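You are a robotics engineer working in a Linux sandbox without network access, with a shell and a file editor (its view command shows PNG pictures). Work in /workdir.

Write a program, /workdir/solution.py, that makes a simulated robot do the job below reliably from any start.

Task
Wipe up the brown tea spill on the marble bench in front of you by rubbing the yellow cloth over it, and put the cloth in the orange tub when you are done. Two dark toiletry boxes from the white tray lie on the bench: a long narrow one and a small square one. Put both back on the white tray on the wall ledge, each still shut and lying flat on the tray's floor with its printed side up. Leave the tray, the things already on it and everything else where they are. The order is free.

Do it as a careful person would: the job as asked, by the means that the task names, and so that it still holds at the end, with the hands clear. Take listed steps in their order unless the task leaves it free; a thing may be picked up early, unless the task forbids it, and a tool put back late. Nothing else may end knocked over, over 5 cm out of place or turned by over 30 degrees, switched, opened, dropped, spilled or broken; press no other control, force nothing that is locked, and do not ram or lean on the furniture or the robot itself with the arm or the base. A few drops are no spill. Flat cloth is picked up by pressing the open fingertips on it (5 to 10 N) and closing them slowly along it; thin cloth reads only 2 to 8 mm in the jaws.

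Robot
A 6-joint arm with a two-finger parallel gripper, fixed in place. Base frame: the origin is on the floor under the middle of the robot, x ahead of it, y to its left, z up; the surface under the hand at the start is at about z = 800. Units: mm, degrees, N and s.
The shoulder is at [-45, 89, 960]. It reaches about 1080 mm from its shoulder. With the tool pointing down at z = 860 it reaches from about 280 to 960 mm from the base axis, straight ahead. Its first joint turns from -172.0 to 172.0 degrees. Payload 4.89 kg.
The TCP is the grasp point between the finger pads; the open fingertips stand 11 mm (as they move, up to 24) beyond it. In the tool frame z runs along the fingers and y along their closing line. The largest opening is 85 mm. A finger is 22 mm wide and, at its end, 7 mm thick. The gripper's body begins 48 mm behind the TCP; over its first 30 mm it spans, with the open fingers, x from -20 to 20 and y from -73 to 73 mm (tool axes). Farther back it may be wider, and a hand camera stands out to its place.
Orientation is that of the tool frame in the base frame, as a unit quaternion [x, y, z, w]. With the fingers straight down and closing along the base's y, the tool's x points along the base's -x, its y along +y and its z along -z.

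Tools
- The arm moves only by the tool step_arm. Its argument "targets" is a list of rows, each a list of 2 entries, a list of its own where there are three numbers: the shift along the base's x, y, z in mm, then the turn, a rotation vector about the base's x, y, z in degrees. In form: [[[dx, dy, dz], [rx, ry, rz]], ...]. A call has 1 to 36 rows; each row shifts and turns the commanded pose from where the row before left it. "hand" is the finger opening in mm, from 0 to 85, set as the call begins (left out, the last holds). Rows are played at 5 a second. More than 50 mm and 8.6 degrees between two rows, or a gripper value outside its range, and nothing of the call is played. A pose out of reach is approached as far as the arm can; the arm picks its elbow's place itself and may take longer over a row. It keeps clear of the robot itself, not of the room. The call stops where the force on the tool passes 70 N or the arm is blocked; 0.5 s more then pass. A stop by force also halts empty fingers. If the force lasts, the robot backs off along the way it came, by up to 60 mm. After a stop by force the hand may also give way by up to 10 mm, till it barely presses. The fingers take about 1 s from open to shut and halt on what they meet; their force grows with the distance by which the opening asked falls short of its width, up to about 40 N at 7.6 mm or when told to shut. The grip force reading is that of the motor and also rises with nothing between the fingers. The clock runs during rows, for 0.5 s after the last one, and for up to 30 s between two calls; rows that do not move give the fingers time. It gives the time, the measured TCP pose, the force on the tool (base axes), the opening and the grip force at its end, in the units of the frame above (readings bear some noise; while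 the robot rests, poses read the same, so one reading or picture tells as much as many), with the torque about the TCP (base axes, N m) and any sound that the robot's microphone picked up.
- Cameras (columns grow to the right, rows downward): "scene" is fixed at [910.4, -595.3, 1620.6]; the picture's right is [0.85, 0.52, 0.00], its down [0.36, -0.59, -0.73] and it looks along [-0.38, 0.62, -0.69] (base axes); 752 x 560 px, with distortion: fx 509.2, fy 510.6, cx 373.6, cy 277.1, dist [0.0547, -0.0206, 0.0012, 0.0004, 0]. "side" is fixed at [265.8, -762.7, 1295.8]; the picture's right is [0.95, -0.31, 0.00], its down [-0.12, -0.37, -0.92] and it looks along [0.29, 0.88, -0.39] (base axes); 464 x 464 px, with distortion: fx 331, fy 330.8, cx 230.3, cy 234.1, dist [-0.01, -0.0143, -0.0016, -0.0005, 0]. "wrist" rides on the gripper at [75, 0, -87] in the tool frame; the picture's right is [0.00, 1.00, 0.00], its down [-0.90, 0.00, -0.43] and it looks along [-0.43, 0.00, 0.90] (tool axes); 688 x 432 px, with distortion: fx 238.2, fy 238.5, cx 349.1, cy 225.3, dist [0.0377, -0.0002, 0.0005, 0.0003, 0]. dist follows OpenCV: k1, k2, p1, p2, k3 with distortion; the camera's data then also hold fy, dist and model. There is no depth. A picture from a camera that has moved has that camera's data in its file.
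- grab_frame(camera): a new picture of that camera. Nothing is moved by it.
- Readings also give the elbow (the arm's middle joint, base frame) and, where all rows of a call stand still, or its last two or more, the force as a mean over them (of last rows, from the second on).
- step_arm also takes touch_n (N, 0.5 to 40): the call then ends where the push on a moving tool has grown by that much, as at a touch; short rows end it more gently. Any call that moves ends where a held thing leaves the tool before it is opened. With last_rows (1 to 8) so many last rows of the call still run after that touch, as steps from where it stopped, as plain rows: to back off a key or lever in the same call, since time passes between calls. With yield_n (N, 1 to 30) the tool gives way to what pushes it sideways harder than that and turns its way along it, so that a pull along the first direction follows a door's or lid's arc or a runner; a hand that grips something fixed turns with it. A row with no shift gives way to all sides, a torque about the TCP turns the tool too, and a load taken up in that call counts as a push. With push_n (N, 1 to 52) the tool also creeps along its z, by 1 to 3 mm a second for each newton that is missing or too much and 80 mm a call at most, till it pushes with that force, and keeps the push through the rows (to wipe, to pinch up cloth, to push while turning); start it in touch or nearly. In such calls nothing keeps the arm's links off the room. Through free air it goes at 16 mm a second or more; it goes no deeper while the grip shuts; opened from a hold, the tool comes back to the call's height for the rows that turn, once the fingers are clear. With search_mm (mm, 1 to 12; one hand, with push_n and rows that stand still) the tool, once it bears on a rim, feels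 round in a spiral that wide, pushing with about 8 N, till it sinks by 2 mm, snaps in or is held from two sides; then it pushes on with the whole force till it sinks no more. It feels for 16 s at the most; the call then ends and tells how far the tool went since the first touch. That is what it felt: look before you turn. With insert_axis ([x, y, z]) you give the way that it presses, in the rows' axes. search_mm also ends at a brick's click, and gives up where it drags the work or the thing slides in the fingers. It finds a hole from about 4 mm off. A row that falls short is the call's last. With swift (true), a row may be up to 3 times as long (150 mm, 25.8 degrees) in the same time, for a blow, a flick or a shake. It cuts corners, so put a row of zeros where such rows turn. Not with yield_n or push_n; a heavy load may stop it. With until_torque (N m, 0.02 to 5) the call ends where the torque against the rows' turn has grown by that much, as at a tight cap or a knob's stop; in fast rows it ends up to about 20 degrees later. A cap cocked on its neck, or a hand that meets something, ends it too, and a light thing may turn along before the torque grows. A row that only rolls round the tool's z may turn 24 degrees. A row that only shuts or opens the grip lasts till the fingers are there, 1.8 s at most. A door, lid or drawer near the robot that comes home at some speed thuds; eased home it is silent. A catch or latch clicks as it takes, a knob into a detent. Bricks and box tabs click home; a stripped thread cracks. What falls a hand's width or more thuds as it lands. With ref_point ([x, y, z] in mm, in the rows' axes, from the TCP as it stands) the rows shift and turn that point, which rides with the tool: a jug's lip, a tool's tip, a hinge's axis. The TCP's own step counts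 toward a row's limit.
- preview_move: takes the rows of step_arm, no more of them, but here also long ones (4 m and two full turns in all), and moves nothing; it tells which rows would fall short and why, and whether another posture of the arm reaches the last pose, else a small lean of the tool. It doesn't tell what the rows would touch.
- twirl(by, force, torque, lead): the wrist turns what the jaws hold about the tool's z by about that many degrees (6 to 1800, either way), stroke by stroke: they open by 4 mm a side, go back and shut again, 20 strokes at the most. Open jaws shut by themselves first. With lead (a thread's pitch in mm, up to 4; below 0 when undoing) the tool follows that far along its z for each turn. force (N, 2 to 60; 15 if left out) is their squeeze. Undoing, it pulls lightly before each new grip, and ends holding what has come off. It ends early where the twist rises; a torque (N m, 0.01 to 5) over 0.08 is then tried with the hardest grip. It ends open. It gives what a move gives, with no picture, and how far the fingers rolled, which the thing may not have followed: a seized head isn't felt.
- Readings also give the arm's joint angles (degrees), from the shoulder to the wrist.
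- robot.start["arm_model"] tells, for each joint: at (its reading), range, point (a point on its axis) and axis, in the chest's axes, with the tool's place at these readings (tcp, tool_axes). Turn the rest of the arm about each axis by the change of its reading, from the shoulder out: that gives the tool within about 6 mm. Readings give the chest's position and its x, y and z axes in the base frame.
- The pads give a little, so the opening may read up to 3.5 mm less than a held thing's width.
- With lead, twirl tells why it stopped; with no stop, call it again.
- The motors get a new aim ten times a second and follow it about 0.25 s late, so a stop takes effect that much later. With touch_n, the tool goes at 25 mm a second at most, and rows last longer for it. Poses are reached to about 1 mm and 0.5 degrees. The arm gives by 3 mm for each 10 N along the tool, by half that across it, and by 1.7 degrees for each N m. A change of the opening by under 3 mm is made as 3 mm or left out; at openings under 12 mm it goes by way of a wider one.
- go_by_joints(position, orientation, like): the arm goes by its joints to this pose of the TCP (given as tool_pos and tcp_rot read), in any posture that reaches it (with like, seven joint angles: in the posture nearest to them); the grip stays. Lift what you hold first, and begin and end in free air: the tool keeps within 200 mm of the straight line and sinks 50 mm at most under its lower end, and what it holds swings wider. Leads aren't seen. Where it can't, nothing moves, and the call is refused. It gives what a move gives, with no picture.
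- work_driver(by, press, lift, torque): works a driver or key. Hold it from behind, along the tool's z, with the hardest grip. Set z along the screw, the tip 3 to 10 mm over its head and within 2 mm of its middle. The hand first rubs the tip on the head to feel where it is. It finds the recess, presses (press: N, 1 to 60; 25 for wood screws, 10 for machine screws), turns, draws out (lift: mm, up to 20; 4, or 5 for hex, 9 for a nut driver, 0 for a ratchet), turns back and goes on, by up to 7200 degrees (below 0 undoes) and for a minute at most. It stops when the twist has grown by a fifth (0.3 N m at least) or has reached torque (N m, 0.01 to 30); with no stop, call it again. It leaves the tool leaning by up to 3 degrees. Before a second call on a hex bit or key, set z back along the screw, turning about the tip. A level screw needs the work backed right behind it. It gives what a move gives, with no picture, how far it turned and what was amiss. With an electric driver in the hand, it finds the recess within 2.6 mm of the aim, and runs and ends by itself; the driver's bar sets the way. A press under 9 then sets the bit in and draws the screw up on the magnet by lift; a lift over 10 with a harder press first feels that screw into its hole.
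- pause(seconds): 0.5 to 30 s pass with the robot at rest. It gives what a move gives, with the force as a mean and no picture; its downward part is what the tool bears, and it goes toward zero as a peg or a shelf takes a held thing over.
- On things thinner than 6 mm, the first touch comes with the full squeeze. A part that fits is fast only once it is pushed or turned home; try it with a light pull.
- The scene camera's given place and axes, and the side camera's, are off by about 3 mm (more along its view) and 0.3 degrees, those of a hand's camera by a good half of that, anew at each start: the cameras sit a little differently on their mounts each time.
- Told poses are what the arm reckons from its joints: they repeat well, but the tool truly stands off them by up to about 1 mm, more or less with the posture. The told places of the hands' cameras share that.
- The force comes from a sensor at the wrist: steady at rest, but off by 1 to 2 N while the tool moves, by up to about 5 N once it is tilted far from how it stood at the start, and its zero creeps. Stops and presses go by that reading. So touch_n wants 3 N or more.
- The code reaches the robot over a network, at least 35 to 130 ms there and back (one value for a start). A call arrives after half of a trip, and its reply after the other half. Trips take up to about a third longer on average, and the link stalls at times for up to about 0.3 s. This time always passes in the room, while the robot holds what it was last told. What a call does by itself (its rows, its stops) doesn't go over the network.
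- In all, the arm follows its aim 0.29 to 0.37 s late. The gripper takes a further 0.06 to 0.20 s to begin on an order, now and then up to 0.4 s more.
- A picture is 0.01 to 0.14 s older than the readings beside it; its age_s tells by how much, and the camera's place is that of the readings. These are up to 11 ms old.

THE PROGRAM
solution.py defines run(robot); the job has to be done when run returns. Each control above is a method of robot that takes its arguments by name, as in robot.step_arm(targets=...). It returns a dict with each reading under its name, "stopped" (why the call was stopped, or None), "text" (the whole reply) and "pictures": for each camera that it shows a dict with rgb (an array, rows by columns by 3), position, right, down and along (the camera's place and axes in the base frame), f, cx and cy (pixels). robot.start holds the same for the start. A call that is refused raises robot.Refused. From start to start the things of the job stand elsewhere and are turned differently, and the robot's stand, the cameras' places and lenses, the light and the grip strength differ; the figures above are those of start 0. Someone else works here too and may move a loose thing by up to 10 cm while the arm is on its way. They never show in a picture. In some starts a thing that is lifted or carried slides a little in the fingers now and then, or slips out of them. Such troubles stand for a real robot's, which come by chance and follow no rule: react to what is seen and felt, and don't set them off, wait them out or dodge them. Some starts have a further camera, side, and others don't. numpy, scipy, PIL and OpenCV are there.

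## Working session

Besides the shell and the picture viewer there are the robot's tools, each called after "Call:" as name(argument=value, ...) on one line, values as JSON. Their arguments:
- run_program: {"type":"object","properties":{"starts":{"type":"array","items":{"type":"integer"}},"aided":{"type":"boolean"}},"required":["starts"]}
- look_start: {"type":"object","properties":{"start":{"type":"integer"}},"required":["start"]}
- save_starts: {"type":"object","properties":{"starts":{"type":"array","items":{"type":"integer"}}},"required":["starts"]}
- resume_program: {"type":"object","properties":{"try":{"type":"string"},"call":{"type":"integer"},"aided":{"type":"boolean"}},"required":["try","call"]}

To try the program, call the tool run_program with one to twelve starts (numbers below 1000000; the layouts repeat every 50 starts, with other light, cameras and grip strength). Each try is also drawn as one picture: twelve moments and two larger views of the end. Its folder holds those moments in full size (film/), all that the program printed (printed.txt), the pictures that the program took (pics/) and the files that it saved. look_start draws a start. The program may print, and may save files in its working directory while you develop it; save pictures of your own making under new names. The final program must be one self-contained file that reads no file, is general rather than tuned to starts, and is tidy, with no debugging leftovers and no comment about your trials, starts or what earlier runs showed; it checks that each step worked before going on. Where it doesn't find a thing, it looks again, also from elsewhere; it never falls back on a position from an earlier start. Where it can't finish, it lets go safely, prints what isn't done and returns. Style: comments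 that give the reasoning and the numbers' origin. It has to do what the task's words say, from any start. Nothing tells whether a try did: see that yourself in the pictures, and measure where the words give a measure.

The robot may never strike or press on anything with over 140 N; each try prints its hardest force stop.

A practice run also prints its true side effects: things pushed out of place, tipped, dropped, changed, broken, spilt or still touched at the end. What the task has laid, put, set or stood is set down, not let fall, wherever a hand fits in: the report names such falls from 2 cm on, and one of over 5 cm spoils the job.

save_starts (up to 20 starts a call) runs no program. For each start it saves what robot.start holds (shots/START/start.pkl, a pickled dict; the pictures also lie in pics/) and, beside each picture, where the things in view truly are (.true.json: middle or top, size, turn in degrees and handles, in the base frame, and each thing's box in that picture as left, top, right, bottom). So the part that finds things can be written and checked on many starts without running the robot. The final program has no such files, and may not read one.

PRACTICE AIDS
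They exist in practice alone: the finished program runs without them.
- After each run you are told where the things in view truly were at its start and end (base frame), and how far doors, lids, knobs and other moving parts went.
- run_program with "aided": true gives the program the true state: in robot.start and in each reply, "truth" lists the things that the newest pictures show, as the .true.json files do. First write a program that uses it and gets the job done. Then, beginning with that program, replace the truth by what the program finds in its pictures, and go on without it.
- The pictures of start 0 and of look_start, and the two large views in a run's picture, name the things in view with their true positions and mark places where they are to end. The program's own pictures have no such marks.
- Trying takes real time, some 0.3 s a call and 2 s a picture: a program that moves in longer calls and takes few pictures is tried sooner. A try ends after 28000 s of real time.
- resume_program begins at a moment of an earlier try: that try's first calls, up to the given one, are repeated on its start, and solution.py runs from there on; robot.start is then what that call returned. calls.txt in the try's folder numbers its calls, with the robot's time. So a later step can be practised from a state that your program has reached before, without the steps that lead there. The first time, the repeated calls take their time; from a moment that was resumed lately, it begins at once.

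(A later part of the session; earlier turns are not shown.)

Call:
run_program(starts=[30,31,32,33,34,35,36,37,38,39])

```text
start 30: the program ran to its end; ended at 803 s after 500 calls; force stops 0; side effects: none; picture: runs/020_start30/film.png
truly, at the start (base frame, mm): microfibre cloth middle [375.0, 402.0, 811.0], its own corners [[290.0, 431.0, 803.0], [297.0, 414.0, 806.0], [284.0, 403.0, 804.0], [292.0, 428.0, 821.0]], 30% lying open; cleaning tub middle [694.0, 441.0, 841.0], turned -47.0 degrees; soap box middle [570.0, -160.0, 808.0], turned -90.0 degrees; amenity tray middle [999.0, 1.0, 808.0], turned 90.0 degrees; dental kit box middle [430.0, -200.0, 810.0], turned -90.0 degrees; nail brush middle [595.0, 80.0, 817.0], turned -96.0 degrees; basin plug middle [590.0, 165.0, 813.0], turned -90.0 degrees; toilet cloth middle [573.0, 259.0, 812.0], its own corners [[526.0, 316.0, 803.0], [521.0, 307.0, 808.0], [505.0, 299.0, 810.0], [524.0, 316.0, 820.0]], 28% lying open; sponge middle [680.0, 95.0, 816.0]; dental kit box flap middle [430.0, -104.0, 810.0], turned to 0.0 degrees (shut 0.0, open 88.0); glass cloth middle [645.0, -47.0, 811.0], its own corners [[584.0, 14.0, 803.0], [580.0, 3.0, 808.0], [566.0, -6.0, 811.0], [587.0, 15.0, 818.0]], 28% lying open
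truly, at the end (base frame, mm): microfibre cloth middle [337.0, 379.0, 822.0], its own corners [[316.0, 352.0, 829.0], [261.0, 366.0, 803.0], [258.0, 351.0, 805.0], [272.0, 421.0, 809.0]], 26% lying open; cleaning tub middle [694.0, 441.0, 841.0], turned -47.0 degrees; soap box middle [972.0, 71.0, 811.0], turned -7.0 degrees; amenity tray middle [999.0, 1.0, 808.0], turned 90.0 degrees; dental kit box middle [1021.0, 17.0, 813.0], turned 75.0 degrees; shower cap box middle [949.0, -20.0, 811.0], turned 85.0 degrees; soap box flap middle [945.0, 74.0, 811.0], turned to 0.0 degrees (shut 0.0, open 88.0); shower cap box flap middle [946.0, -47.0, 811.0], turned to 0.0 degrees (shut 0.0, open 88.0); lid middle [933.0, -115.0, 813.0], turned 90.0 degrees; dental kit box flap middle [996.0, -76.0, 813.0], turned to 0.0 degrees (shut 0.0, open 88.0); shampoo miniature middle [955.0, -115.0, 814.0], turned 90.0 degrees; sponge middle [680.0, 95.0, 816.0]; glass cloth middle [645.0, -47.0, 811.0], its own corners [[584.0, 14.0, 803.0], [580.0, 3.0, 808.0], [566.0, -6.0, 811.0], [587.0, 15.0, 818.0]], 28% lying open; lid middle [690.0, -230.0, 849.0], turned -90.0 degrees; nail brush middle [595.0, 80.0, 817.0], turned -96.0 degrees; bath gel miniature middle [690.0, -230.0, 827.0], turned -90.0 degrees
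truly, parts that move: dental kit box flap turns from 0 (shut) to 88 (open) degrees: 0 at the start, 0 to 0 on the way, 0 at the end; spray trigger turns from 0 (shut) to 20 (open) degrees: -0 at the start, -0 to -0 on the way, -0 at the end; soap box flap turns from 0 (shut) to 88 (open) degrees: 0 at the start, 0 to 0 on the way, 0 at the end; hair dryer switch slides from 0 (shut) to 9 (open) mm: -0 at the start, -0 to -0 on the way, -0 at the end; basin tap lever turns from 0 (shut) to 25 (open) degrees: -0 at the start, -0 to -0 on the way, -0 at the end; tap collar turns from -45 (shut) to 45 (open) degrees: -0 at the start, -0 to -0 on the way, -0 at the end; shower cap box flap turns from 0 (shut) to 88 (open) degrees: 0 at the start, 0 to 0 on the way, 0 at the end; hose stop cock turns from 0 (shut) to 90 (open) degrees: 0 at the start, 0 to 0 on the way, 0 at the end
putting the cloth in the tub: the tub is not where it was last seen
putting the cloth in the tub: the tub is not where it was last seen
putting the cloth in the tub: the tub is not where it was last seen
putting the cloth in the tub: the tub is not where it was last seen
putting the cloth in the tub: the tub is not where it was last seen
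putting the cloth in the tub: the tub is not where it was last seen
Not done: putting the cloth in the tub

start 31: the program ran to its end; ended at 241 s after 120 calls; force stops 0; side effects: none; picture: runs/020_start31/film.png
truly, at the start (base frame, mm): microfibre cloth middle [325.0, 452.0, 811.0], its own corners [[240.0, 482.0, 803.0], [247.0, 465.0, 806.0], [234.0, 453.0, 804.0], [242.0, 478.0, 821.0]], 30% lying open; cleaning tub middle [643.0, 491.0, 841.0], turned -47.0 degrees; soap box middle [520.0, -110.0, 808.0], turned -90.0 degrees; amenity tray middle [945.0, 112.0, 808.0], turned -88.0 degrees; dental kit box middle [380.0, -150.0, 810.0], turned -90.0 degrees; measuring jug middle [576.0, -330.0, 873.0], turned 180.0 degrees; tumbler middle [545.0, -230.0, 846.0], turned -90.0 degrees; lid middle [635.0, -220.0, 849.0], turned -90.0 degrees; lid middle [640.0, -180.0, 849.0], turned -90.0 degrees; lotion miniature middle [635.0, -220.0, 827.0], turned -90.0 degrees; bath gel miniature middle [640.0, -180.0, 827.0], turned -90.0 degrees; soap wrapper middle [584.0, -169.0, 807.0], its own corners [[555.0, -144.0, 800.0], [554.0, -193.0, 800.0], [614.0, -194.0, 800.0], [615.0, -145.0, 800.0]], 70% lying open; soap wrapper middle [652.0, -261.0, 807.0], its own corners [[630.0, -293.0, 800.0], [679.0, -289.0, 800.0], [673.0, -229.0, 800.0], [625.0, -233.0, 800.0]], 69% lying open; soap box flap middle [520.0, -83.0, 808.0], turned to 0.0 degrees (shut 0.0, open 88.0); dental kit box flap middle [380.0, -54.0, 810.0], turned to 0.0 degrees (shut 0.0, open 88.0); glass cloth middle [595.0, 3.0, 811.0], its own corners [[534.0, 64.0, 803.0], [530.0, 54.0, 808.0], [516.0, 45.0, 811.0], [537.0, 65.0, 818.0]], 28% lying open
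truly, at the end (base frame, mm): microfibre cloth middle [685.0, 446.0, 829.0], its own corners [[636.0, 437.0, 808.0], [642.0, 431.0, 814.0], [607.0, 448.0, 807.0], [616.0, 464.0, 811.0]], 22% lying open; cleaning tub middle [643.0, 491.0, 841.0], turned -47.0 degrees; soap box middle [977.0, 34.0, 811.0], turned 1.0 degrees; amenity tray middle [945.0, 112.0, 808.0], turned -88.0 degrees; dental kit box middle [917.0, 100.0, 813.0], turned 84.0 degrees; soap box flap middle [950.0, 33.0, 811.0], turned to 0.0 degrees (shut 0.0, open 88.0); shower cap box middle [995.0, 134.0, 811.0], turned -93.0 degrees; shower cap box flap middle [997.0, 161.0, 811.0], turned to 0.0 degrees (shut 0.0, open 88.0); fan switch middle [1073.0, 125.0, 1313.0], turned to -9.0 degrees (shut -9.0, open 9.0); light switch middle [1073.0, 153.0, 1315.0], turned to 9.0 degrees (shut -9.0, open 9.0); shampoo miniature middle [986.0, 229.0, 813.0], turned -89.0 degrees; lid middle [1009.0, 229.0, 813.0], turned -89.0 degrees; sponge middle [630.0, 145.0, 816.0]; glass cloth middle [595.0, 3.0, 811.0], its own corners [[534.0, 64.0, 803.0], [530.0, 54.0, 808.0], [516.0, 45.0, 811.0], [537.0, 65.0, 818.0]], 28% lying open; nail brush middle [545.0, 130.0, 817.0], turned -96.0 degrees; lid middle [640.0, -180.0, 849.0], turned -90.0 degrees
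truly, parts that move: soap box flap turns from 0 (shut) to 88 (open) degrees: 0 at the start, 0 to 0 on the way, 0 at the end; dental kit box flap turns from 0 (shut) to 88 (open) degrees: 0 at the start, 0 to 0 on the way, 0 at the end; spray trigger turns from 0 (shut) to 20 (open) degrees: -0 at the start, -0 to -0 on the way, -0 at the end; basin tap lever turns from 0 (shut) to 25 (open) degrees: -0 at the start, -0 to -0 on the way, -0 at the end; tap collar turns from -45 (shut) to 45 (open) degrees: -0 at the start, -0 to -0 on the way, -0 at the end; shower cap box flap turns from 0 (shut) to 88 (open) degrees: 0 at the start, 0 to 0 on the way, 0 at the end; fan switch turns from -9 (shut) to 9 (open) degrees: -9 at the start, -9 to -9 on the way, -9 at the end; light switch turns from -9 (shut) to 9 (open) degrees: 9 at the start, 9 to 9 on the way, 9 at the end
All done.

start 32: the program ran to its end; ended at 238 s after 120 calls; force stops 0; side effects: none; picture: runs/020_start32/film.png
truly, at the start (base frame, mm): microfibre cloth middle [375.0, 452.0, 811.0], its own corners [[290.0, 481.0, 803.0], [297.0, 464.0, 806.0], [284.0, 453.0, 804.0], [292.0, 478.0, 821.0]], 30% lying open; cleaning tub middle [694.0, 491.0, 841.0], turned -47.0 degrees; soap box middle [570.0, -110.0, 808.0], turned -90.0 degrees; amenity tray middle [1001.0, 68.0, 808.0], turned -131.0 degrees; dental kit box middle [430.0, -150.0, 810.0], turned -90.0 degrees; spray trigger middle [633.0, 637.0, 998.0], turned to -0.0 degrees (shut 0.0, open 20.0)
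truly, at the end (base frame, mm): microfibre cloth middle [729.0, 458.0, 828.0], its own corners [[701.0, 446.0, 810.0], [666.0, 474.0, 808.0], [651.0, 461.0, 809.0], [662.0, 483.0, 818.0]], 23% lying open; cleaning tub middle [694.0, 491.0, 841.0], turned -47.0 degrees; soap box middle [974.0, -14.0, 811.0], turned -41.0 degrees; amenity tray middle [1001.0, 68.0, 808.0], turned -131.0 degrees; dental kit box middle [966.0, 83.0, 813.0], turned 48.0 degrees; dental kit box flap middle [902.0, 12.0, 813.0], turned to 0.0 degrees (shut 0.0, open 88.0); soap box flap middle [954.0, 3.0, 811.0], turned to 0.0 degrees (shut 0.0, open 88.0); shower cap box middle [1053.0, 50.0, 811.0], turned -136.0 degrees; sponge middle [680.0, 145.0, 816.0]; shower cap box flap middle [1072.0, 69.0, 811.0], turned to 0.0 degrees (shut 0.0, open 88.0); fan switch middle [1123.0, 125.0, 1313.0], turned to -9.0 degrees (shut -9.0, open 9.0); glass cloth middle [645.0, 3.0, 811.0], its own corners [[584.0, 64.0, 803.0], [580.0, 53.0, 808.0], [566.0, 44.0, 811.0], [587.0, 65.0, 818.0]], 28% lying open; light switch middle [1123.0, 153.0, 1315.0], turned to 9.0 degrees (shut -9.0, open 9.0); shampoo miniature middle [1110.0, 126.0, 814.0], turned -131.0 degrees; lid middle [1127.0, 111.0, 813.0], turned -131.0 degrees; nail brush middle [595.0, 130.0, 817.0], turned -96.0 degrees
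truly, parts that move: spray trigger turns from 0 (shut) to 20 (open) degrees: -0 at the start, -0 to -0 on the way, -0 at the end; dental kit box flap turns from 0 (shut) to 88 (open) degrees: 0 at the start, 0 to 0 on the way, 0 at the end; soap box flap turns from 0 (shut) to 88 (open) degrees: 0 at the start, 0 to 0 on the way, 0 at the end; basin tap lever turns from 0 (shut) to 25 (open) degrees: -0 at the start, -0 to -0 on the way, -0 at the end; tap collar turns from -45 (shut) to 45 (open) degrees: -0 at the start, -0 to -0 on the way, -0 at the end; shower cap box flap turns from 0 (shut) to 88 (open) degrees: 0 at the start, 0 to 0 on the way, 0 at the end; fan switch turns from -9 (shut) to 9 (open) degrees: -9 at the start, -9 to -9 on the way, -9 at the end; light switch turns from -9 (shut) to 9 (open) degrees: 9 at the start, 9 to 9 on the way, 9 at the end
All done.

start 33: the program ran to its end; ended at 269 s after 132 calls; force stops 0; side effects: none; picture: runs/020_start33/film.png
truly, at the start (base frame, mm): microfibre cloth middle [325.0, 452.0, 811.0], its own corners [[240.0, 482.0, 803.0], [247.0, 465.0, 806.0], [234.0, 453.0, 804.0], [242.0, 478.0, 821.0]], 30% lying open; cleaning tub middle [643.0, 491.0, 841.0], turned -47.0 degrees; soap box middle [520.0, -110.0, 808.0], turned -90.0 degrees; amenity tray middle [935.0, 85.0, 808.0], turned -75.0 degrees; dental kit box middle [380.0, -150.0, 810.0], turned -90.0 degrees; sponge middle [630.0, 145.0, 816.0]; nail brush middle [545.0, 130.0, 817.0], turned -96.0 degrees; glass cloth middle [595.0, 3.0, 811.0], its own corners [[534.0, 64.0, 803.0], [530.0, 54.0, 808.0], [516.0, 45.0, 811.0], [537.0, 65.0, 818.0]], 28% lying open; basin plug middle [540.0, 215.0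, 813.0], turned -90.0 degrees; soap box flap middle [520.0, -83.0, 808.0], turned to 0.0 degrees (shut 0.0, open 88.0); lid middle [640.0, -180.0, 849.0], turned -90.0 degrees; toilet cloth middle [523.0, 309.0, 812.0], its own corners [[476.0, 367.0, 803.0], [471.0, 357.0, 808.0], [455.0, 349.0, 810.0], [474.0, 366.0, 820.0]], 28% lying open; bath gel miniature middle [640.0, -180.0, 827.0], turned -90.0 degrees; soap wrapper middle [584.0, -169.0, 807.0], its own corners [[555.0, -144.0, 800.0], [554.0, -193.0, 800.0], [614.0, -194.0, 800.0], [615.0, -145.0, 800.0]], 70% lying open; lid middle [635.0, -220.0, 849.0], turned -90.0 degrees; dental kit box flap middle [380.0, -54.0, 810.0], turned to 0.0 degrees (shut 0.0, open 88.0)
truly, at the end (base frame, mm): microfibre cloth middle [676.0, 456.0, 825.0], its own corners [[629.0, 463.0, 808.0], [607.0, 475.0, 815.0], [592.0, 462.0, 815.0], [605.0, 484.0, 831.0]], 25% lying open; cleaning tub middle [643.0, 491.0, 841.0], turned -47.0 degrees; soap box middle [982.0, 16.0, 811.0], turned 7.0 degrees; amenity tray middle [935.0, 85.0, 808.0], turned -75.0 degrees; dental kit box middle [914.0, 69.0, 813.0], turned 97.0 degrees; soap box flap middle [955.0, 13.0, 811.0], turned to 0.0 degrees (shut 0.0, open 88.0); shower cap box middle [979.0, 118.0, 811.0], turned -80.0 degrees; shower cap box flap middle [974.0, 144.0, 811.0], turned to 0.0 degrees (shut 0.0, open 88.0); shampoo miniature middle [949.0, 208.0, 813.0], turned -76.0 degrees; fan switch middle [1073.0, 125.0, 1313.0], turned to -9.0 degrees (shut -9.0, open 9.0); lid middle [971.0, 214.0, 813.0], turned -76.0 degrees; light switch middle [1073.0, 153.0, 1315.0], turned to 9.0 degrees (shut -9.0, open 9.0); sponge middle [630.0, 145.0, 816.0]; glass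 cloth middle [595.0, 3.0, 811.0], its own corners [[534.0, 64.0, 803.0], [530.0, 54.0, 808.0], [516.0, 45.0, 811.0], [537.0, 65.0, 818.0]], 28% lying open; lid middle [640.0, -180.0, 849.0], turned -90.0 degrees; nail brush middle [545.0, 130.0, 817.0], turned -96.0 degrees
truly, parts that move: soap box flap turns from 0 (shut) to 88 (open) degrees: 0 at the start, 0 to 0 on the way, 0 at the end; dental kit box flap turns from 0 (shut) to 88 (open) degrees: 0 at the start, 0 to 0 on the way, 0 at the end; spray trigger turns from 0 (shut) to 20 (open) degrees: -0 at the start, -0 to -0 on the way, -0 at the end; basin tap lever turns from 0 (shut) to 25 (open) degrees: -0 at the start, -0 to -0 on the way, -0 at the end; tap collar turns from -45 (shut) to 45 (open) degrees: -0 at the start, -0 to -0 on the way, -0 at the end; shower cap box flap turns from 0 (shut) to 88 (open) degrees: 0 at the start, 0 to 0 on the way, 0 at the end; fan switch turns from -9 (shut) to 9 (open) degrees: -9 at the start, -9 to -9 on the way, -9 at the end; light switch turns from -9 (shut) to 9 (open) degrees: 9 at the start, 9 to 9 on the way, 9 at the end
All done.

start 34: the program ran to its end; ended at 241 s after 120 calls; force stops 0; side effects: none; picture: runs/020_start34/film.png
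truly, at the start (base frame, mm): microfibre cloth middle [325.0, 452.0, 811.0], its own corners [[240.0, 482.0, 803.0], [247.0, 464.0, 806.0], [234.0, 453.0, 804.0], [242.0, 478.0, 821.0]], 30% lying open; cleaning tub middle [644.0, 491.0, 841.0], turned -47.0 degrees; soap box middle [520.0, -110.0, 808.0], turned -90.0 degrees; amenity tray middle [955.0, -80.0, 808.0], turned -2.0 degrees; dental kit box middle [380.0, -150.0, 810.0], turned -90.0 degrees; glass cloth middle [595.0, 3.0, 811.0], its own corners [[534.0, 64.0, 803.0], [530.0, 53.0, 808.0], [516.0, 44.0, 811.0], [537.0, 65.0, 818.0]], 28% lying open; lid middle [640.0, -180.0, 849.0], turned -90.0 degrees; nail brush middle [545.0, 130.0, 817.0], turned -96.0 degrees; soap box flap middle [520.0, -83.0, 808.0], turned to 0.0 degrees (shut 0.0, open 88.0); sponge middle [630.0, 145.0, 816.0]; lid middle [635.0, -220.0, 849.0], turned -90.0 degrees; bath gel miniature middle [640.0, -180.0, 827.0], turned -90.0 degrees; soap wrapper middle [584.0, -169.0, 807.0], its own corners [[555.0, -144.0, 800.0], [554.0, -193.0, 800.0], [614.0, -194.0, 800.0], [615.0, -146.0, 800.0]], 70% lying open; tumbler middle [545.0, -230.0, 846.0], turned -90.0 degrees; lotion miniature middle [635.0, -220.0, 827.0], turned -90.0 degrees; dental kit box flap middle [380.0, -54.0, 810.0], turned to 0.0 degrees (shut 0.0, open 88.0)
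truly, at the end (base frame, mm): microfibre cloth middle [677.0, 452.0, 828.0], its own corners [[632.0, 441.0, 808.0], [632.0, 440.0, 814.0], [596.0, 455.0, 810.0], [607.0, 475.0, 814.0]], 23% lying open; cleaning tub middle [644.0, 491.0, 841.0], turned -47.0 degrees; soap box middle [1023.0, -56.0, 811.0], turned -93.0 degrees; amenity tray middle [955.0, -80.0, 808.0], turned -2.0 degrees; dental kit box middle [935.0, -110.0, 813.0], turned -10.0 degrees; dental kit box flap middle [841.0, -93.0, 813.0], turned to 0.0 degrees (shut 0.0, open 88.0); shampoo miniature middle [842.0, -31.0, 813.0], turned -3.0 degrees; lid middle [843.0, -8.0, 813.0], turned -3.0 degrees; shower cap box flap middle [911.0, -25.0, 811.0], turned to 0.0 degrees (shut 0.0, open 88.0); shower cap box middle [938.0, -29.0, 811.0], turned -7.0 degrees; lid middle [640.0, -180.0, 849.0], turned -90.0 degrees; lid middle [635.0, -220.0, 849.0], turned -90.0 degrees; bath gel miniature middle [640.0, -180.0, 827.0], turned -90.0 degrees; fan switch middle [1073.0, 125.0, 1313.0], turned to -9.0 degrees (shut -9.0, open 9.0); lotion miniature middle [635.0, -220.0, 827.0], turned -90.0 degrees; light switch middle [1073.0, 153.0, 1315.0], turned to 9.0 degrees (shut -9.0, open 9.0)
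truly, parts that move: soap box flap turns from 0 (shut) to 88 (open) degrees: 0 at the start, 0 to 0 on the way, 0 at the end; dental kit box flap turns from 0 (shut) to 88 (open) degrees: 0 at the start, 0 to 0 on the way, 0 at the end; spray trigger turns from 0 (shut) to 20 (open) degrees: -0 at the start, -0 to -0 on the way, -0 at the end; basin tap lever turns from 0 (shut) to 25 (open) degrees: -0 at the start, -0 to -0 on the way, -0 at the end; tap collar turns from -45 (shut) to 45 (open) degrees: -0 at the start, -0 to -0 on the way, -0 at the end; shower cap box flap turns from 0 (shut) to 88 (open) degrees: 0 at the start, 0 to 0 on the way, 0 at the end; fan switch turns from -9 (shut) to 9 (open) degrees: -9 at the start, -9 to -9 on the way, -9 at the end; light switch turns from -9 (shut) to 9 (open) degrees: 9 at the start, 9 to 9 on the way, 9 at the end
All done.

start 35: the program ran to its end; ended at 803 s after 518 calls; force stops 0; side effects: none; picture: runs/020_start35/film.png
truly, at the start (base frame, mm): microfibre cloth middle [375.0, 502.0, 811.0], its own corners [[290.0, 531.0, 803.0], [297.0, 514.0, 806.0], [284.0, 503.0, 804.0], [292.0, 528.0, 821.0]], 30% lying open; cleaning tub middle [694.0, 541.0, 841.0], turned -47.0 degrees; soap box middle [570.0, -60.0, 808.0], turned -90.0 degrees; amenity tray middle [1045.0, 279.0, 808.0], turned -82.0 degrees; dental kit box middle [430.0, -100.0, 810.0], turned -90.0 degrees; dental kit box flap middle [430.0, -4.0, 810.0], turned to 0.0 degrees (shut 0.0, open 88.0)
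truly, at the end (base frame, mm): microfibre cloth middle [735.0, 504.0, 824.0], its own corners [[684.0, 508.0, 808.0], [663.0, 518.0, 816.0], [649.0, 505.0, 815.0], [661.0, 528.0, 833.0]], 26% lying open; cleaning tub middle [694.0, 541.0, 841.0], turned -47.0 degrees; soap box middle [570.0, -60.0, 808.0], turned -90.0 degrees; amenity tray middle [1045.0, 279.0, 808.0], turned -82.0 degrees; dental kit box middle [1032.0, 286.0, 813.0], turned 75.0 degrees; sponge middle [680.0, 195.0, 816.0]; dental kit box flap middle [1008.0, 194.0, 813.0], turned to 0.0 degrees (shut 0.0, open 88.0); nail brush middle [595.0, 180.0, 817.0], turned -96.0 degrees; basin plug middle [590.0, 265.0, 813.0], turned -90.0 degrees; light switch middle [1123.0, 203.0, 1315.0], turned to 9.0 degrees (shut -9.0, open 9.0); glass cloth middle [645.0, 53.0, 811.0], its own corners [[584.0, 114.0, 803.0], [580.0, 103.0, 808.0], [566.0, 94.0, 811.0], [587.0, 115.0, 818.0]], 28% lying open; shower cap box middle [1092.0, 306.0, 811.0], turned -87.0 degrees; fan switch middle [1123.0, 175.0, 1313.0], turned to -9.0 degrees (shut -9.0, open 9.0); toilet cloth middle [573.0, 359.0, 812.0], its own corners [[526.0, 416.0, 803.0], [521.0, 407.0, 808.0], [505.0, 399.0, 810.0], [524.0, 416.0, 820.0]], 28% lying open; shampoo miniature middle [1073.0, 399.0, 813.0], turned -82.0 degrees; lid middle [1095.0, 403.0, 813.0], turned -82.0 degrees
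truly, parts that move: dental kit box flap turns from 0 (shut) to 88 (open) degrees: 0 at the start, 0 to 0 on the way, 0 at the end; spray trigger turns from 0 (shut) to 20 (open) degrees: -0 at the start, -0 to -0 on the way, -0 at the end; soap box flap turns from 0 (shut) to 88 (open) degrees: 0 at the start, 0 to 0 on the way, 0 at the end; basin tap lever turns from 0 (shut) to 25 (open) degrees: -0 at the start, -0 to -0 on the way, -0 at the end; tap collar turns from -45 (shut) to 45 (open) degrees: -0 at the start, -0 to -0 on the way, -0 at the end; shower cap box flap turns from 0 (shut) to 88 (open) degrees: 0 at the start, 0 to 0 on the way, 0 at the end; light switch turns from -9 (shut) to 9 (open) degrees: 9 at the start, 9 to 9 on the way, 9 at the end; fan switch turns from -9 (shut) to 9 (open) degrees: -9 at the start, -9 to -9 on the way, -9 at the end
laying the long box on the tray: the tray does not show clearly
laying the long box on the tray: the tray does not show clearly
laying the long box on the tray: the tray does not show clearly
laying the long box on the tray: the tray does not show clearly
laying the long box on the tray: the tray does not show clearly
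laying the long box on the tray: the tray does not show clearly
laying the square box on the tray: the tray does not show clearly
laying the square box on the tray: the tray does not show clearly
laying the square box on the tray: the tray does not show clearly
laying the square box on the tray: the tray does not show clearly
laying the square box on the tray: the tray does not show clearly
laying the square box on the tray: the tray does not show clearly
laying the long box on the tray: the tray does not show clearly
laying the long box on the tray: the tray does not show clearly
laying the long box on the tray: the tray does not show clearly
laying the long box on the tray: the tray does not show clearly
laying the long box on the tray: the tray does not show clearly
laying the long box on the tray: the tray does not show clearly
Not done: laying the long box on the tray; laying the square box on the tray

start 36: the program ran to its end; ended at 239 s after 120 calls; force stops 0; side effects: none; picture: runs/020_start36/film.png
truly, at the start (base frame, mm): microfibre cloth middle [325.0, 502.0, 811.0], its own corners [[240.0, 532.0, 803.0], [247.0, 515.0, 806.0], [234.0, 503.0, 804.0], [242.0, 528.0, 821.0]], 30% lying open; cleaning tub middle [643.0, 541.0, 841.0], turned -47.0 degrees; soap box middle [520.0, -60.0, 808.0], turned -90.0 degrees; amenity tray middle [941.0, 44.0, 808.0], turned -123.0 degrees; dental kit box middle [380.0, -100.0, 810.0], turned -90.0 degrees; lid middle [640.0, -130.0, 849.0], turned -90.0 degrees; lid middle [635.0, -170.0, 849.0], turned -90.0 degrees; tumbler middle [545.0, -180.0, 846.0], turned -90.0 degrees; bath gel miniature middle [640.0, -130.0, 827.0], turned -90.0 degrees; soap box flap middle [520.0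, -33.0, 808.0], turned to 0.0 degrees (shut 0.0, open 88.0); soap wrapper middle [584.0, -119.0, 807.0], its own corners [[555.0, -94.0, 800.0], [554.0, -143.0, 800.0], [614.0, -144.0, 800.0], [615.0, -95.0, 800.0]], 70% lying open; lotion miniature middle [635.0, -170.0, 827.0], turned -90.0 degrees; measuring jug middle [576.0, -280.0, 873.0], turned 180.0 degrees; glass cloth middle [595.0, 53.0, 811.0], its own corners [[534.0, 114.0, 803.0], [530.0, 104.0, 808.0], [516.0, 95.0, 811.0], [537.0, 115.0, 818.0]], 28% lying open; soap wrapper middle [652.0, -211.0, 807.0], its own corners [[630.0, -243.0, 800.0], [679.0, -239.0, 800.0], [673.0, -179.0, 800.0], [625.0, -183.0, 800.0]], 69% lying open; dental kit box flap middle [380.0, -4.0, 810.0], turned to 0.0 degrees (shut 0.0, open 88.0)
truly, at the end (base frame, mm): microfibre cloth middle [677.0, 503.0, 827.0], its own corners [[633.0, 507.0, 808.0], [611.0, 520.0, 814.0], [595.0, 508.0, 814.0], [607.0, 529.0, 830.0]], 24% lying open; cleaning tub middle [643.0, 541.0, 841.0], turned -47.0 degrees; soap box middle [925.0, -38.0, 811.0], turned -33.0 degrees; amenity tray middle [941.0, 44.0, 808.0], turned -123.0 degrees; dental kit box middle [911.0, 50.0, 813.0], turned 50.0 degrees; soap box flap middle [903.0, -24.0, 811.0], turned to 0.0 degrees (shut 0.0, open 88.0); shower cap box middle [995.0, 34.0, 811.0], turned -128.0 degrees; shampoo miniature middle [1041.0, 117.0, 813.0], turned -123.0 degrees; fan switch middle [1073.0, 175.0, 1313.0], turned to -9.0 degrees (shut -9.0, open 9.0); lid middle [1060.0, 105.0, 813.0], turned -123.0 degrees; light switch middle [1073.0, 203.0, 1315.0], turned to 9.0 degrees (shut -9.0, open 9.0); sponge middle [630.0, 195.0, 816.0]; glass cloth middle [595.0, 53.0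, 811.0], its own corners [[534.0, 114.0, 803.0], [530.0, 104.0, 808.0], [516.0, 95.0, 811.0], [537.0, 115.0, 818.0]], 28% lying open; soap wrapper middle [584.0, -119.0, 807.0], its own corners [[555.0, -94.0, 800.0], [554.0, -143.0, 800.0], [614.0, -144.0, 800.0], [615.0, -95.0, 800.0]], 70% lying open; nail brush middle [545.0, 180.0, 817.0], turned -96.0 degrees
truly, parts that move: soap box flap turns from 0 (shut) to 88 (open) degrees: 0 at the start, 0 to 0 on the way, 0 at the end; dental kit box flap turns from 0 (shut) to 88 (open) degrees: 0 at the start, 0 to 0 on the way, 0 at the end; spray trigger turns from 0 (shut) to 20 (open) degrees: -0 at the start, -0 to -0 on the way, -0 at the end; basin tap lever turns from 0 (shut) to 25 (open) degrees: -0 at the start, -0 to -0 on the way, -0 at the end; tap collar turns from -45 (shut) to 45 (open) degrees: -0 at the start, -0 to -0 on the way, -0 at the end; fan switch turns from -9 (shut) to 9 (open) degrees: -9 at the start, -9 to -9 on the way, -9 at the end; light switch turns from -9 (shut) to 9 (open) degrees: 9 at the start, 9 to 9 on the way, 9 at the end; shower cap box flap turns from 0 (shut) to 88 (open) degrees: 0 at the start, 0 to 0 on the way, 0 at the end
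All done.

start 37: the program ran to its end; ended at 251 s after 120 calls; force stops 0; side effects: none; picture: runs/020_start37/film.png
truly, at the start (base frame, mm): microfibre cloth middle [325.0, 502.0, 811.0], its own corners [[240.0, 532.0, 803.0], [247.0, 515.0, 806.0], [234.0, 503.0, 804.0], [242.0, 528.0, 821.0]], 30% lying open; cleaning tub middle [643.0, 541.0, 841.0], turned -47.0 degrees; soap box middle [520.0, -60.0, 808.0], turned -90.0 degrees; amenity tray middle [907.0, -19.0, 808.0], turned -107.0 degrees; dental kit box middle [380.0, -100.0, 810.0], turned -90.0 degrees
truly, at the end (base frame, mm): microfibre cloth middle [689.0, 495.0, 829.0], its own corners [[642.0, 485.0, 808.0], [644.0, 479.0, 812.0], [615.0, 496.0, 808.0], [622.0, 516.0, 811.0]], 22% lying open; cleaning tub middle [643.0, 541.0, 841.0], turned -47.0 degrees; soap box middle [915.0, -102.0, 811.0], turned -17.0 degrees; amenity tray middle [907.0, -19.0, 808.0], turned -107.0 degrees; dental kit box middle [881.0, -22.0, 813.0], turned 65.0 degrees; soap box flap middle [890.0, -94.0, 811.0], turned to 0.0 degrees (shut 0.0, open 88.0); shower cap box middle [961.0, -14.0, 811.0], turned -112.0 degrees; shower cap box flap middle [971.0, 11.0, 811.0], turned to 0.0 degrees (shut 0.0, open 88.0); shampoo miniature middle [983.0, 79.0, 813.0], turned -107.0 degrees; lid middle [1004.0, 72.0, 813.0], turned -107.0 degrees; lid middle [640.0, -130.0, 849.0], turned -90.0 degrees; bath gel miniature middle [640.0, -130.0, 827.0], turned -90.0 degrees; lid middle [635.0, -170.0, 849.0], turned -90.0 degrees; fan switch middle [1073.0, 175.0, 1313.0], turned to -9.0 degrees (shut -9.0, open 9.0); lotion miniature middle [635.0, -170.0, 827.0], turned -90.0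 degrees; glass cloth middle [595.0, 53.0, 811.0], its own corners [[534.0, 114.0, 803.0], [530.0, 104.0, 808.0], [516.0, 95.0, 811.0], [537.0, 115.0, 818.0]], 28% lying open
truly, parts that move: spray trigger turns from 0 (shut) to 20 (open) degrees: -0 at the start, -0 to -0 on the way, -0 at the end; dental kit box flap turns from 0 (shut) to 88 (open) degrees: 0 at the start, 0 to 0 on the way, 0 at the end; soap box flap turns from 0 (shut) to 88 (open) degrees: 0 at the start, 0 to 0 on the way, 0 at the end; basin tap lever turns from 0 (shut) to 25 (open) degrees: -0 at the start, -0 to -0 on the way, -0 at the end; shower cap box flap turns from 0 (shut) to 88 (open) degrees: 0 at the start, 0 to 0 on the way, 0 at the end; fan switch turns from -9 (shut) to 9 (open) degrees: -9 at the start, -9 to -9 on the way, -9 at the end; light switch turns from -9 (shut) to 9 (open) degrees: 9 at the start, 9 to 9 on the way, 9 at the end
All done.

start 38: the program ran to its end; ended at 239 s after 120 calls; force stops 0; side effects: none; picture: runs/020_start38/film.png
truly, at the start (base frame, mm): microfibre cloth middle [325.0, 402.0, 811.0], its own corners [[240.0, 432.0, 803.0], [247.0, 415.0, 806.0], [234.0, 403.0, 804.0], [242.0, 428.0, 821.0]], 30% lying open; cleaning tub middle [643.0, 441.0, 841.0], turned -47.0 degrees; soap box middle [520.0, -160.0, 808.0], turned -90.0 degrees; amenity tray middle [969.0, 50.0, 808.0], turned 76.0 degrees; dental kit box middle [380.0, -200.0, 810.0], turned -90.0 degrees; nail brush middle [545.0, 80.0, 817.0], turned -96.0 degrees; basin plug middle [540.0, 165.0, 813.0], turned -90.0 degrees; toilet cloth middle [523.0, 259.0, 812.0], its own corners [[476.0, 317.0, 803.0], [471.0, 307.0, 808.0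], [455.0, 299.0, 810.0], [474.0, 316.0, 820.0]], 28% lying open; sponge middle [630.0, 95.0, 816.0]; dental kit box flap middle [380.0, -104.0, 810.0], turned to 0.0 degrees (shut 0.0, open 88.0); glass cloth middle [595.0, -47.0, 811.0], its own corners [[534.0, 14.0, 803.0], [530.0, 4.0, 808.0], [516.0, -5.0, 811.0], [537.0, 15.0, 818.0]], 28% lying open
truly, at the end (base frame, mm): microfibre cloth middle [666.0, 401.0, 825.0], its own corners [[616.0, 401.0, 808.0], [596.0, 411.0, 817.0], [585.0, 400.0, 817.0], [593.0, 420.0, 833.0]], 25% lying open; cleaning tub middle [643.0, 441.0, 841.0], turned -47.0 degrees; soap box middle [951.0, 115.0, 811.0], turned -14.0 degrees; amenity tray middle [969.0, 50.0, 808.0], turned 76.0 degrees; dental kit box middle [986.0, 44.0, 813.0], turned 61.0 degrees; shower cap box middle [915.0, 42.0, 811.0], turned 71.0 degrees; shower cap box flap middle [906.0, 17.0, 811.0], turned to 0.0 degrees (shut 0.0, open 88.0); soap box flap middle [925.0, 122.0, 811.0], turned to 0.0 degrees (shut 0.0, open 88.0); lid middle [876.0, -46.0, 813.0], turned 76.0 degrees; shampoo miniature middle [898.0, -52.0, 813.0], turned 76.0 degrees; dental kit box flap middle [939.0, -40.0, 813.0], turned to 0.0 degrees (shut 0.0, open 88.0); fan switch middle [1073.0, 75.0, 1313.0], turned to -9.0 degrees (shut -9.0, open 9.0); light switch middle [1073.0, 103.0, 1315.0], turned to 9.0 degrees (shut -9.0, open 9.0); sponge middle [630.0, 95.0, 816.0]; glass cloth middle [595.0, -47.0, 811.0], its own corners [[534.0, 14.0, 803.0], [530.0, 4.0, 808.0], [516.0, -5.0, 811.0], [537.0, 15.0, 818.0]], 28% lying open; nail brush middle [545.0, 80.0, 817.0], turned -96.0 degrees
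truly, parts that move: dental kit box flap turns from 0 (shut) to 88 (open) degrees: 0 at the start, 0 to 0 on the way, 0 at the end; soap box flap turns from 0 (shut) to 88 (open) degrees: 0 at the start, 0 to 0 on the way, 0 at the end; spray trigger turns from 0 (shut) to 20 (open) degrees: -0 at the start, -0 to -0 on the way, -0 at the end; toilet lid turns from 0 (shut) to 54 (open) degrees: -0 at the start, -0 to -0 on the way, -0 at the end; basin tap lever turns from 0 (shut) to 25 (open) degrees: -0 at the start, -0 to -0 on the way, -0 at the end; tap collar turns from -45 (shut) to 45 (open) degrees: -0 at the start, -0 to -0 on the way, -0 at the end; shower cap box flap turns from 0 (shut) to 88 (open) degrees: 0 at the start, 0 to 0 on the way, 0 at the end; fan switch turns from -9 (shut) to 9 (open) degrees: -9 at the start, -9 to -9 on the way, -9 at the end
All done.

start 39: the program ran to its end; ended at 240 s after 120 calls; force stops 0; side effects: none; picture: runs/020_start39/film.png
truly, at the start (base frame, mm): microfibre cloth middle [325.0, 452.0, 811.0], its own corners [[240.0, 482.0, 803.0], [247.0, 464.0, 806.0], [234.0, 453.0, 804.0], [242.0, 478.0, 821.0]], 30% lying open; cleaning tub middle [644.0, 491.0, 841.0], turned -47.0 degrees; soap box middle [520.0, -110.0, 808.0], turned -90.0 degrees; amenity tray middle [918.0, -79.0, 808.0], turned 120.0 degrees; dental kit box middle [380.0, -150.0, 810.0], turned -90.0 degrees; measuring jug middle [576.0, -330.0, 873.0], turned 180.0 degrees; lid middle [635.0, -220.0, 849.0], turned -90.0 degrees; lid middle [640.0, -180.0, 849.0], turned -90.0 degrees; tumbler middle [545.0, -230.0, 846.0], turned -90.0 degrees; lotion miniature middle [635.0, -220.0, 827.0],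 turned -90.0 degrees; bath gel miniature middle [640.0, -180.0, 827.0], turned -90.0 degrees; soap wrapper middle [584.0, -169.0, 807.0], its own corners [[555.0, -144.0, 800.0], [554.0, -193.0, 800.0], [614.0, -194.0, 800.0], [615.0, -146.0, 800.0]], 70% lying open; soap wrapper middle [652.0, -261.0, 807.0], its own corners [[630.0, -293.0, 800.0], [679.0, -289.0, 800.0], [673.0, -229.0, 800.0], [625.0, -233.0, 800.0]], 69% lying open; soap box flap middle [520.0, -83.0, 808.0], turned to 0.0 degrees (shut 0.0, open 88.0); glass cloth middle [595.0, 3.0, 811.0], its own corners [[534.0, 64.0, 803.0], [530.0, 53.0, 808.0], [516.0, 44.0, 811.0], [537.0, 65.0, 818.0]], 28% lying open; dental kit box flap middle [380.0, -54.0, 810.0], turned to 0.0 degrees (shut 0.0, open 88.0)
truly, at the end (base frame, mm): microfibre cloth middle [695.0, 448.0, 827.0], its own corners [[644.0, 446.0, 808.0], [641.0, 442.0, 813.0], [613.0, 453.0, 808.0], [626.0, 474.0, 811.0]], 23% lying open; cleaning tub middle [644.0, 491.0, 841.0], turned -47.0 degrees; soap box middle [861.0, -37.0, 811.0], turned 22.0 degrees; amenity tray middle [918.0, -79.0, 808.0], turned 120.0 degrees; dental kit box middle [932.0, -58.0, 813.0], turned -68.0 degrees; shower cap box middle [884.0, -122.0, 811.0], turned 115.0 degrees; soap box flap middle [837.0, -47.0, 811.0], turned to 0.0 degrees (shut 0.0, open 88.0); shower cap box flap middle [895.0, -146.0, 811.0], turned to 0.0 degrees (shut 0.0, open 88.0); shampoo miniature middle [936.0, -202.0, 813.0], turned 119.0 degrees; lid middle [917.0, -213.0, 813.0], turned 119.0 degrees; dental kit box flap middle [896.0, 31.0, 813.0], turned to 0.0 degrees (shut 0.0, open 88.0); lid middle [640.0, -180.0, 849.0], turned -90.0 degrees; lid middle [635.0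, -220.0, 849.0], turned -90.0 degrees; bath gel miniature middle [640.0, -180.0, 827.0], turned -90.0 degrees; lotion miniature middle [635.0, -220.0, 827.0], turned -90.0 degrees; fan switch middle [1073.0, 125.0, 1313.0], turned to -9.0 degrees (shut -9.0, open 9.0)
truly, parts that move: soap box flap turns from 0 (shut) to 88 (open) degrees: 0 at the start, 0 to 0 on the way, 0 at the end; dental kit box flap turns from 0 (shut) to 88 (open) degrees: 0 at the start, 0 to 0 on the way, 0 at the end; spray trigger turns from 0 (shut) to 20 (open) degrees: -0 at the start, -0 to -0 on the way, -0 at the end; basin tap lever turns from 0 (shut) to 25 (open) degrees: -0 at the start, -0 to -0 on the way, -0 at the end; shower cap box flap turns from 0 (shut) to 88 (open) degrees: 0 at the start, 0 to 0 on the way, 0 at the end; fan switch turns from -9 (shut) to 9 (open) degrees: -9 at the start, -9 to -9 on the way, -9 at the end; light switch turns from -9 (shut) to 9 (open) degrees: 9 at the start, 9 to 9 on the way, 9 at the end
All done.
```

```bash
cd /workdir && ls && ls runs/020 && cat src/50_job.py
```

```text
aided_main.py
base.py
chk.py
dbg.py
dev.py
devtail.py
ed.py
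final.py
lib.py
mk.sh
mont.py
pics
rep.sh
runs
shots
sky.py
solution.py
src
src_bak
start0
stress.py
tcarve.py
tfind.py
thover.py
tmoved.py
tplan.py
tspill.py
vls: cannot access 'runs/020': No such file or directory
```

```bash
cd /workdir && cat src/10_head.py src/20_view.py
```

```text
"""Wipe up the tea, put the cloth in the tub, and lay both boxes on the tray.

Units are mm, degrees and N, in the robot's base frame. Only the sizes of the things are
known beforehand; every place is found in pictures and looked at again before it is used.

The hand camera surveys the bench, since the fixed one is coarse and often hidden by the arm.
There is no depth: pictures are laid onto planes of known height, and known shapes are fitted
to several views. The tray lies at the edge of the arm's reach, so where a box is to lie is
planned first, and the box is then gripped with the lean that the hand will need there.
"""
import itertools
from dataclasses import dataclass

import cv2
import numpy as np
from scipy import ndimage, optimize
from scipy.spatial import KDTree
from scipy.spatial.transform import Rotation

BENCH_Z = 800.0                          # given height of the bench; the ledge is level with it
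LONG_BOX = np.array([190., 30., 20.])    # measured outer sizes of the things
SQUARE_BOX = np.array([52.5, 52.5, 16.])
TRAY = np.array([284., 178., 16.])
TUB = np.array([380., 205., 78.])
TRAY_CORNER = 28.                        # radius of the rim's corners
TRAY_FLOOR = np.array([256., 150.])      # the flat part, inside the sloping rim
TRAY_FLOOR_Z = BENCH_Z + 3               # the tray's sheet is about 3 mm thick
CAMERA = np.array([75., 0., -87.])       # given place of the hand camera in the tool frame
UP = np.array([0., 0., 1.])


class Trouble(Exception):
    """A step did not work; the message says which."""


class Missing(Trouble):
    """A thing was looked for from everywhere, in vain."""


# ------------------------------------------------------------------------------ geometry

def turn(axis, degrees):
    return Rotation.from_euler(axis, degrees, degrees=True).as_matrix()


def attitude(heading=0., lean=0., roll=0.):
    """Tool axes. With all zero the fingers point down and the camera is on the robot's side.

    Lean swings the fingers out towards the heading, about their closing line, so a box that
    is gripped with some lean and set down with the same lean lies level.
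    """
    return turn('z', heading) @ turn('x', roll) @ turn('y', 180 - lean)


def wrap(angle, period=360.):
    return (angle + period / 2) % period - period / 2


def at_height(xy, z):
    xy = np.asarray(xy, float)[..., :2]
    return np.concatenate([xy, np.broadcast_to(z, xy.shape[:-1])[..., None]], -1)


def spin(xy, degrees):
    """Plane points turned about the origin; the angles broadcast against the points."""
    c, s = np.cos(np.radians(degrees)), np.sin(np.radians(degrees))
    xy = np.asarray(xy, float)
    return np.stack([c * xy[..., 0] - s * xy[..., 1], s * xy[..., 0] + c * xy[..., 1]], -1)


def outside(xy, size, corner=0.):
    """Signed distance of points from a centred rectangle with rounded corners."""
    over = np.abs(xy) - (np.asarray(size[:2]) / 2 - corner)
    return np.linalg.norm(np.maximum(over, 0), axis=-1) + np.minimum(over.max(-1), 0) - corner


def outline(size, spacing):
    """Points round a centred rectangle, with its corners."""
    corners = np.array([[1, 1], [-1, 1], [-1, -1], [1, -1]]) * np.asarray(size[:2]) / 2
    return np.concatenate([
        np.linspace(a, b, int(np.ceil(np.linalg.norm(b - a) / spacing)), endpoint=False)
        for a, b in zip(corners, np.roll(corners, -1, 0))])


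@dataclass
class Place:
    """Middle and turn of a thing, seen from above."""
    xy: np.ndarray
    yaw: float

    def to_base(self, own):
        return spin(own, self.yaw) + self.xy

    def to_own(self, points):
        return spin(np.asarray(points)[..., :2] - self.xy, -self.yaw)


# ------------------------------------------------------------------------------ pictures

class Grid:
    """Square cells on the ground plan; arrays over it are indexed [x, y]."""

    def __init__(self, low, high, cell):
        self.low, self.cell = np.asarray(low, float), cell
        ranges = [np.arange(a, b, cell) for a, b in zip(low, high)]
        self.xy = np.stack(np.meshgrid(*ranges, indexing='ij'), -1)

    def read(self, array, xy):
        index = np.moveaxis((np.asarray(xy)[..., :2] - self.low) / self.cell, -1, 0)
        return ndimage.map_coordinates(array, index, order=1, mode='nearest')

    def blobs(self, mask, least_area):
        """Masks of the connected patches, largest first."""
        labels, _ = ndimage.label(mask)
        areas = np.bincount(labels.ravel())[1:] * self.cell ** 2
        return [labels == i + 1 for i in np.argsort(-areas) if areas[i] >= least_area]

    def rectangle(self, mask):
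        """Place and size of the smallest rectangle round a patch; own x is the long side."""
        middle, (a, b), yaw = cv2.minAreaRect(self.xy[mask].astype(np.float32))
        return Place(np.array(middle), yaw + 90 * (a < b)), np.array([max(a, b), min(a, b)])


def around(xy, reach, cell):
    return Grid(np.asarray(xy)[:2] - reach, np.asarray(xy)[:2] + reach, cell)


def work_area(cell):
    """Everything ahead of the robot that it can reach."""
    return Grid((150, -650), (1200, 900), cell)


def corners(size):
    return np.array(list(itertools.product((-.5, .5), repeat=3))) * size


class View:
    """A picture with its camera. Colours are relative to the marble, which is (1, 1, 1).

    That takes out exposure and colour cast, which differ from picture to picture.
    """

    def __init__(self, picture, covers=()):
        self.camera = picture
        self.position = np.array(picture['position'], float)
        self.axes = np.array([picture[k] for k in ('right', 'down', 'along')], float)
        raw = np.asarray(picture['rgb'], np.float32)
        self.usable = np.zeros(raw.shape[:2], np.uint8)
        self.usable[2:-2, 2:-2] = 1
        for points in covers:
            self.hide(points)
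        self.rgb = raw / self._marble_colour(raw)
        self.light = self.rgb.mean(-1)
        # The blur and the offset keep grain from tinting dark pixels.
        red, green, blue = np.moveaxis(np.log(cv2.GaussianBlur(self.rgb, (0, 0), .8) + .03), -1, 0)
        self.red, self.yellow = red - green, green - blue      # tints, as log ratios
        self.warmth = self.red + self.yellow

    def _marble_colour(self, raw):
        """Marble is what most of the bright, nearly grey part of the work area consists of."""
        colours, seen = self.read(raw, at_height(Grid((250, -350), (1100, 650), 10).xy, BENCH_Z))
        colours = colours[seen] if seen.sum() > 50 else raw[::8, ::8].reshape(-1, 3)
        grey = colours[colours.min(-1) >= .65 * colours.max(-1)]       # allows a strong cast
        grey = grey if len(grey) > 20 else colours
        return np.maximum(np.median(grey[grey.sum(-1) >= np.percentile(grey.sum(-1), 45)], 0), 1)

    def hide(self, points):
        """Marks what lies behind the hull of these points as not seen."""
        pixels = self.project(points)
        pixels = pixels[(pixels > -1e4).all(-1)]
        if len(pixels) > 2:
            hull = cv2.convexHull(pixels.round().astype(np.int32))
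            cv2.fillConvexPoly(self.usable, hull, 0)
            cv2.polylines(self.usable, [hull], True, 0, 7)             # and its blurred edge

    def project(self, points):
        """Pixels of base-frame points; far off the picture for those behind the camera."""
        x, y, z = np.moveaxis((points - self.position) @ self.axes.T, -1, 0)
        ahead = z > np.hypot(x, y) / 4             # within 76 degrees: wider than any of the lenses
        x, y = (np.where(ahead, v, 0) / np.where(ahead, z, 1) for v in (x, y))
        k1, k2, p1, p2, k3 = self.camera.get('dist', np.zeros(5))
        # The lens formula holds only inside the picture, and may fold back beyond its corners.
        r = np.minimum(x * x + y * y, 1.1 * (self.camera['cx'] ** 2 + self.camera['cy'] ** 2)
                       / self.camera['f'] ** 2)
        gain = 1 + r * (k1 + r * (k2 + r * k3))
        u = x * gain + 2 * p1 * x * y + p2 * (r + 2 * x * x)
        v = y * gain + 2 * p2 * x * y + p1 * (r + 2 * y * y)
        pixels = np.stack([self.camera['cx'] + self.camera['f'] * u,
                           self.camera['cy'] + self.camera.get('fy', self.camera['f']) * v], -1)
        return np.where(ahead[..., None], pixels, -2e4)

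    def read_pixels(self, image, pixels):
        """The image's values at these pixels, and which of them are really seen."""
        flat = pixels.reshape(-1, 2).astype(np.float32)
        sheet = np.resize(flat, (len(flat) // 512 + 1, 512, 2))        # remap wants a 2-D map
        values, seen = (
            cv2.remap(source, sheet, None, how).reshape(-1, *source.shape[2:])[:len(flat)]
            .reshape(pixels.shape[:-1] + source.shape[2:])
            for source, how in ((np.asarray(image, np.float32), cv2.INTER_LINEAR),
                                (self.usable, cv2.INTER_NEAREST)))
        return values, seen > 0

    def read(self, image, points):
        return self.read_pixels(image, self.project(points))


def vote(views, test, points):
    """Per point: the share of the views that see it in which test holds, and their number."""
    yes = count = 0
    for view in views:
        value, seen = view.read(test(view), points)
        yes, count = yes + value * seen, count + seen
    return yes / np.maximum(count, 1), count
```

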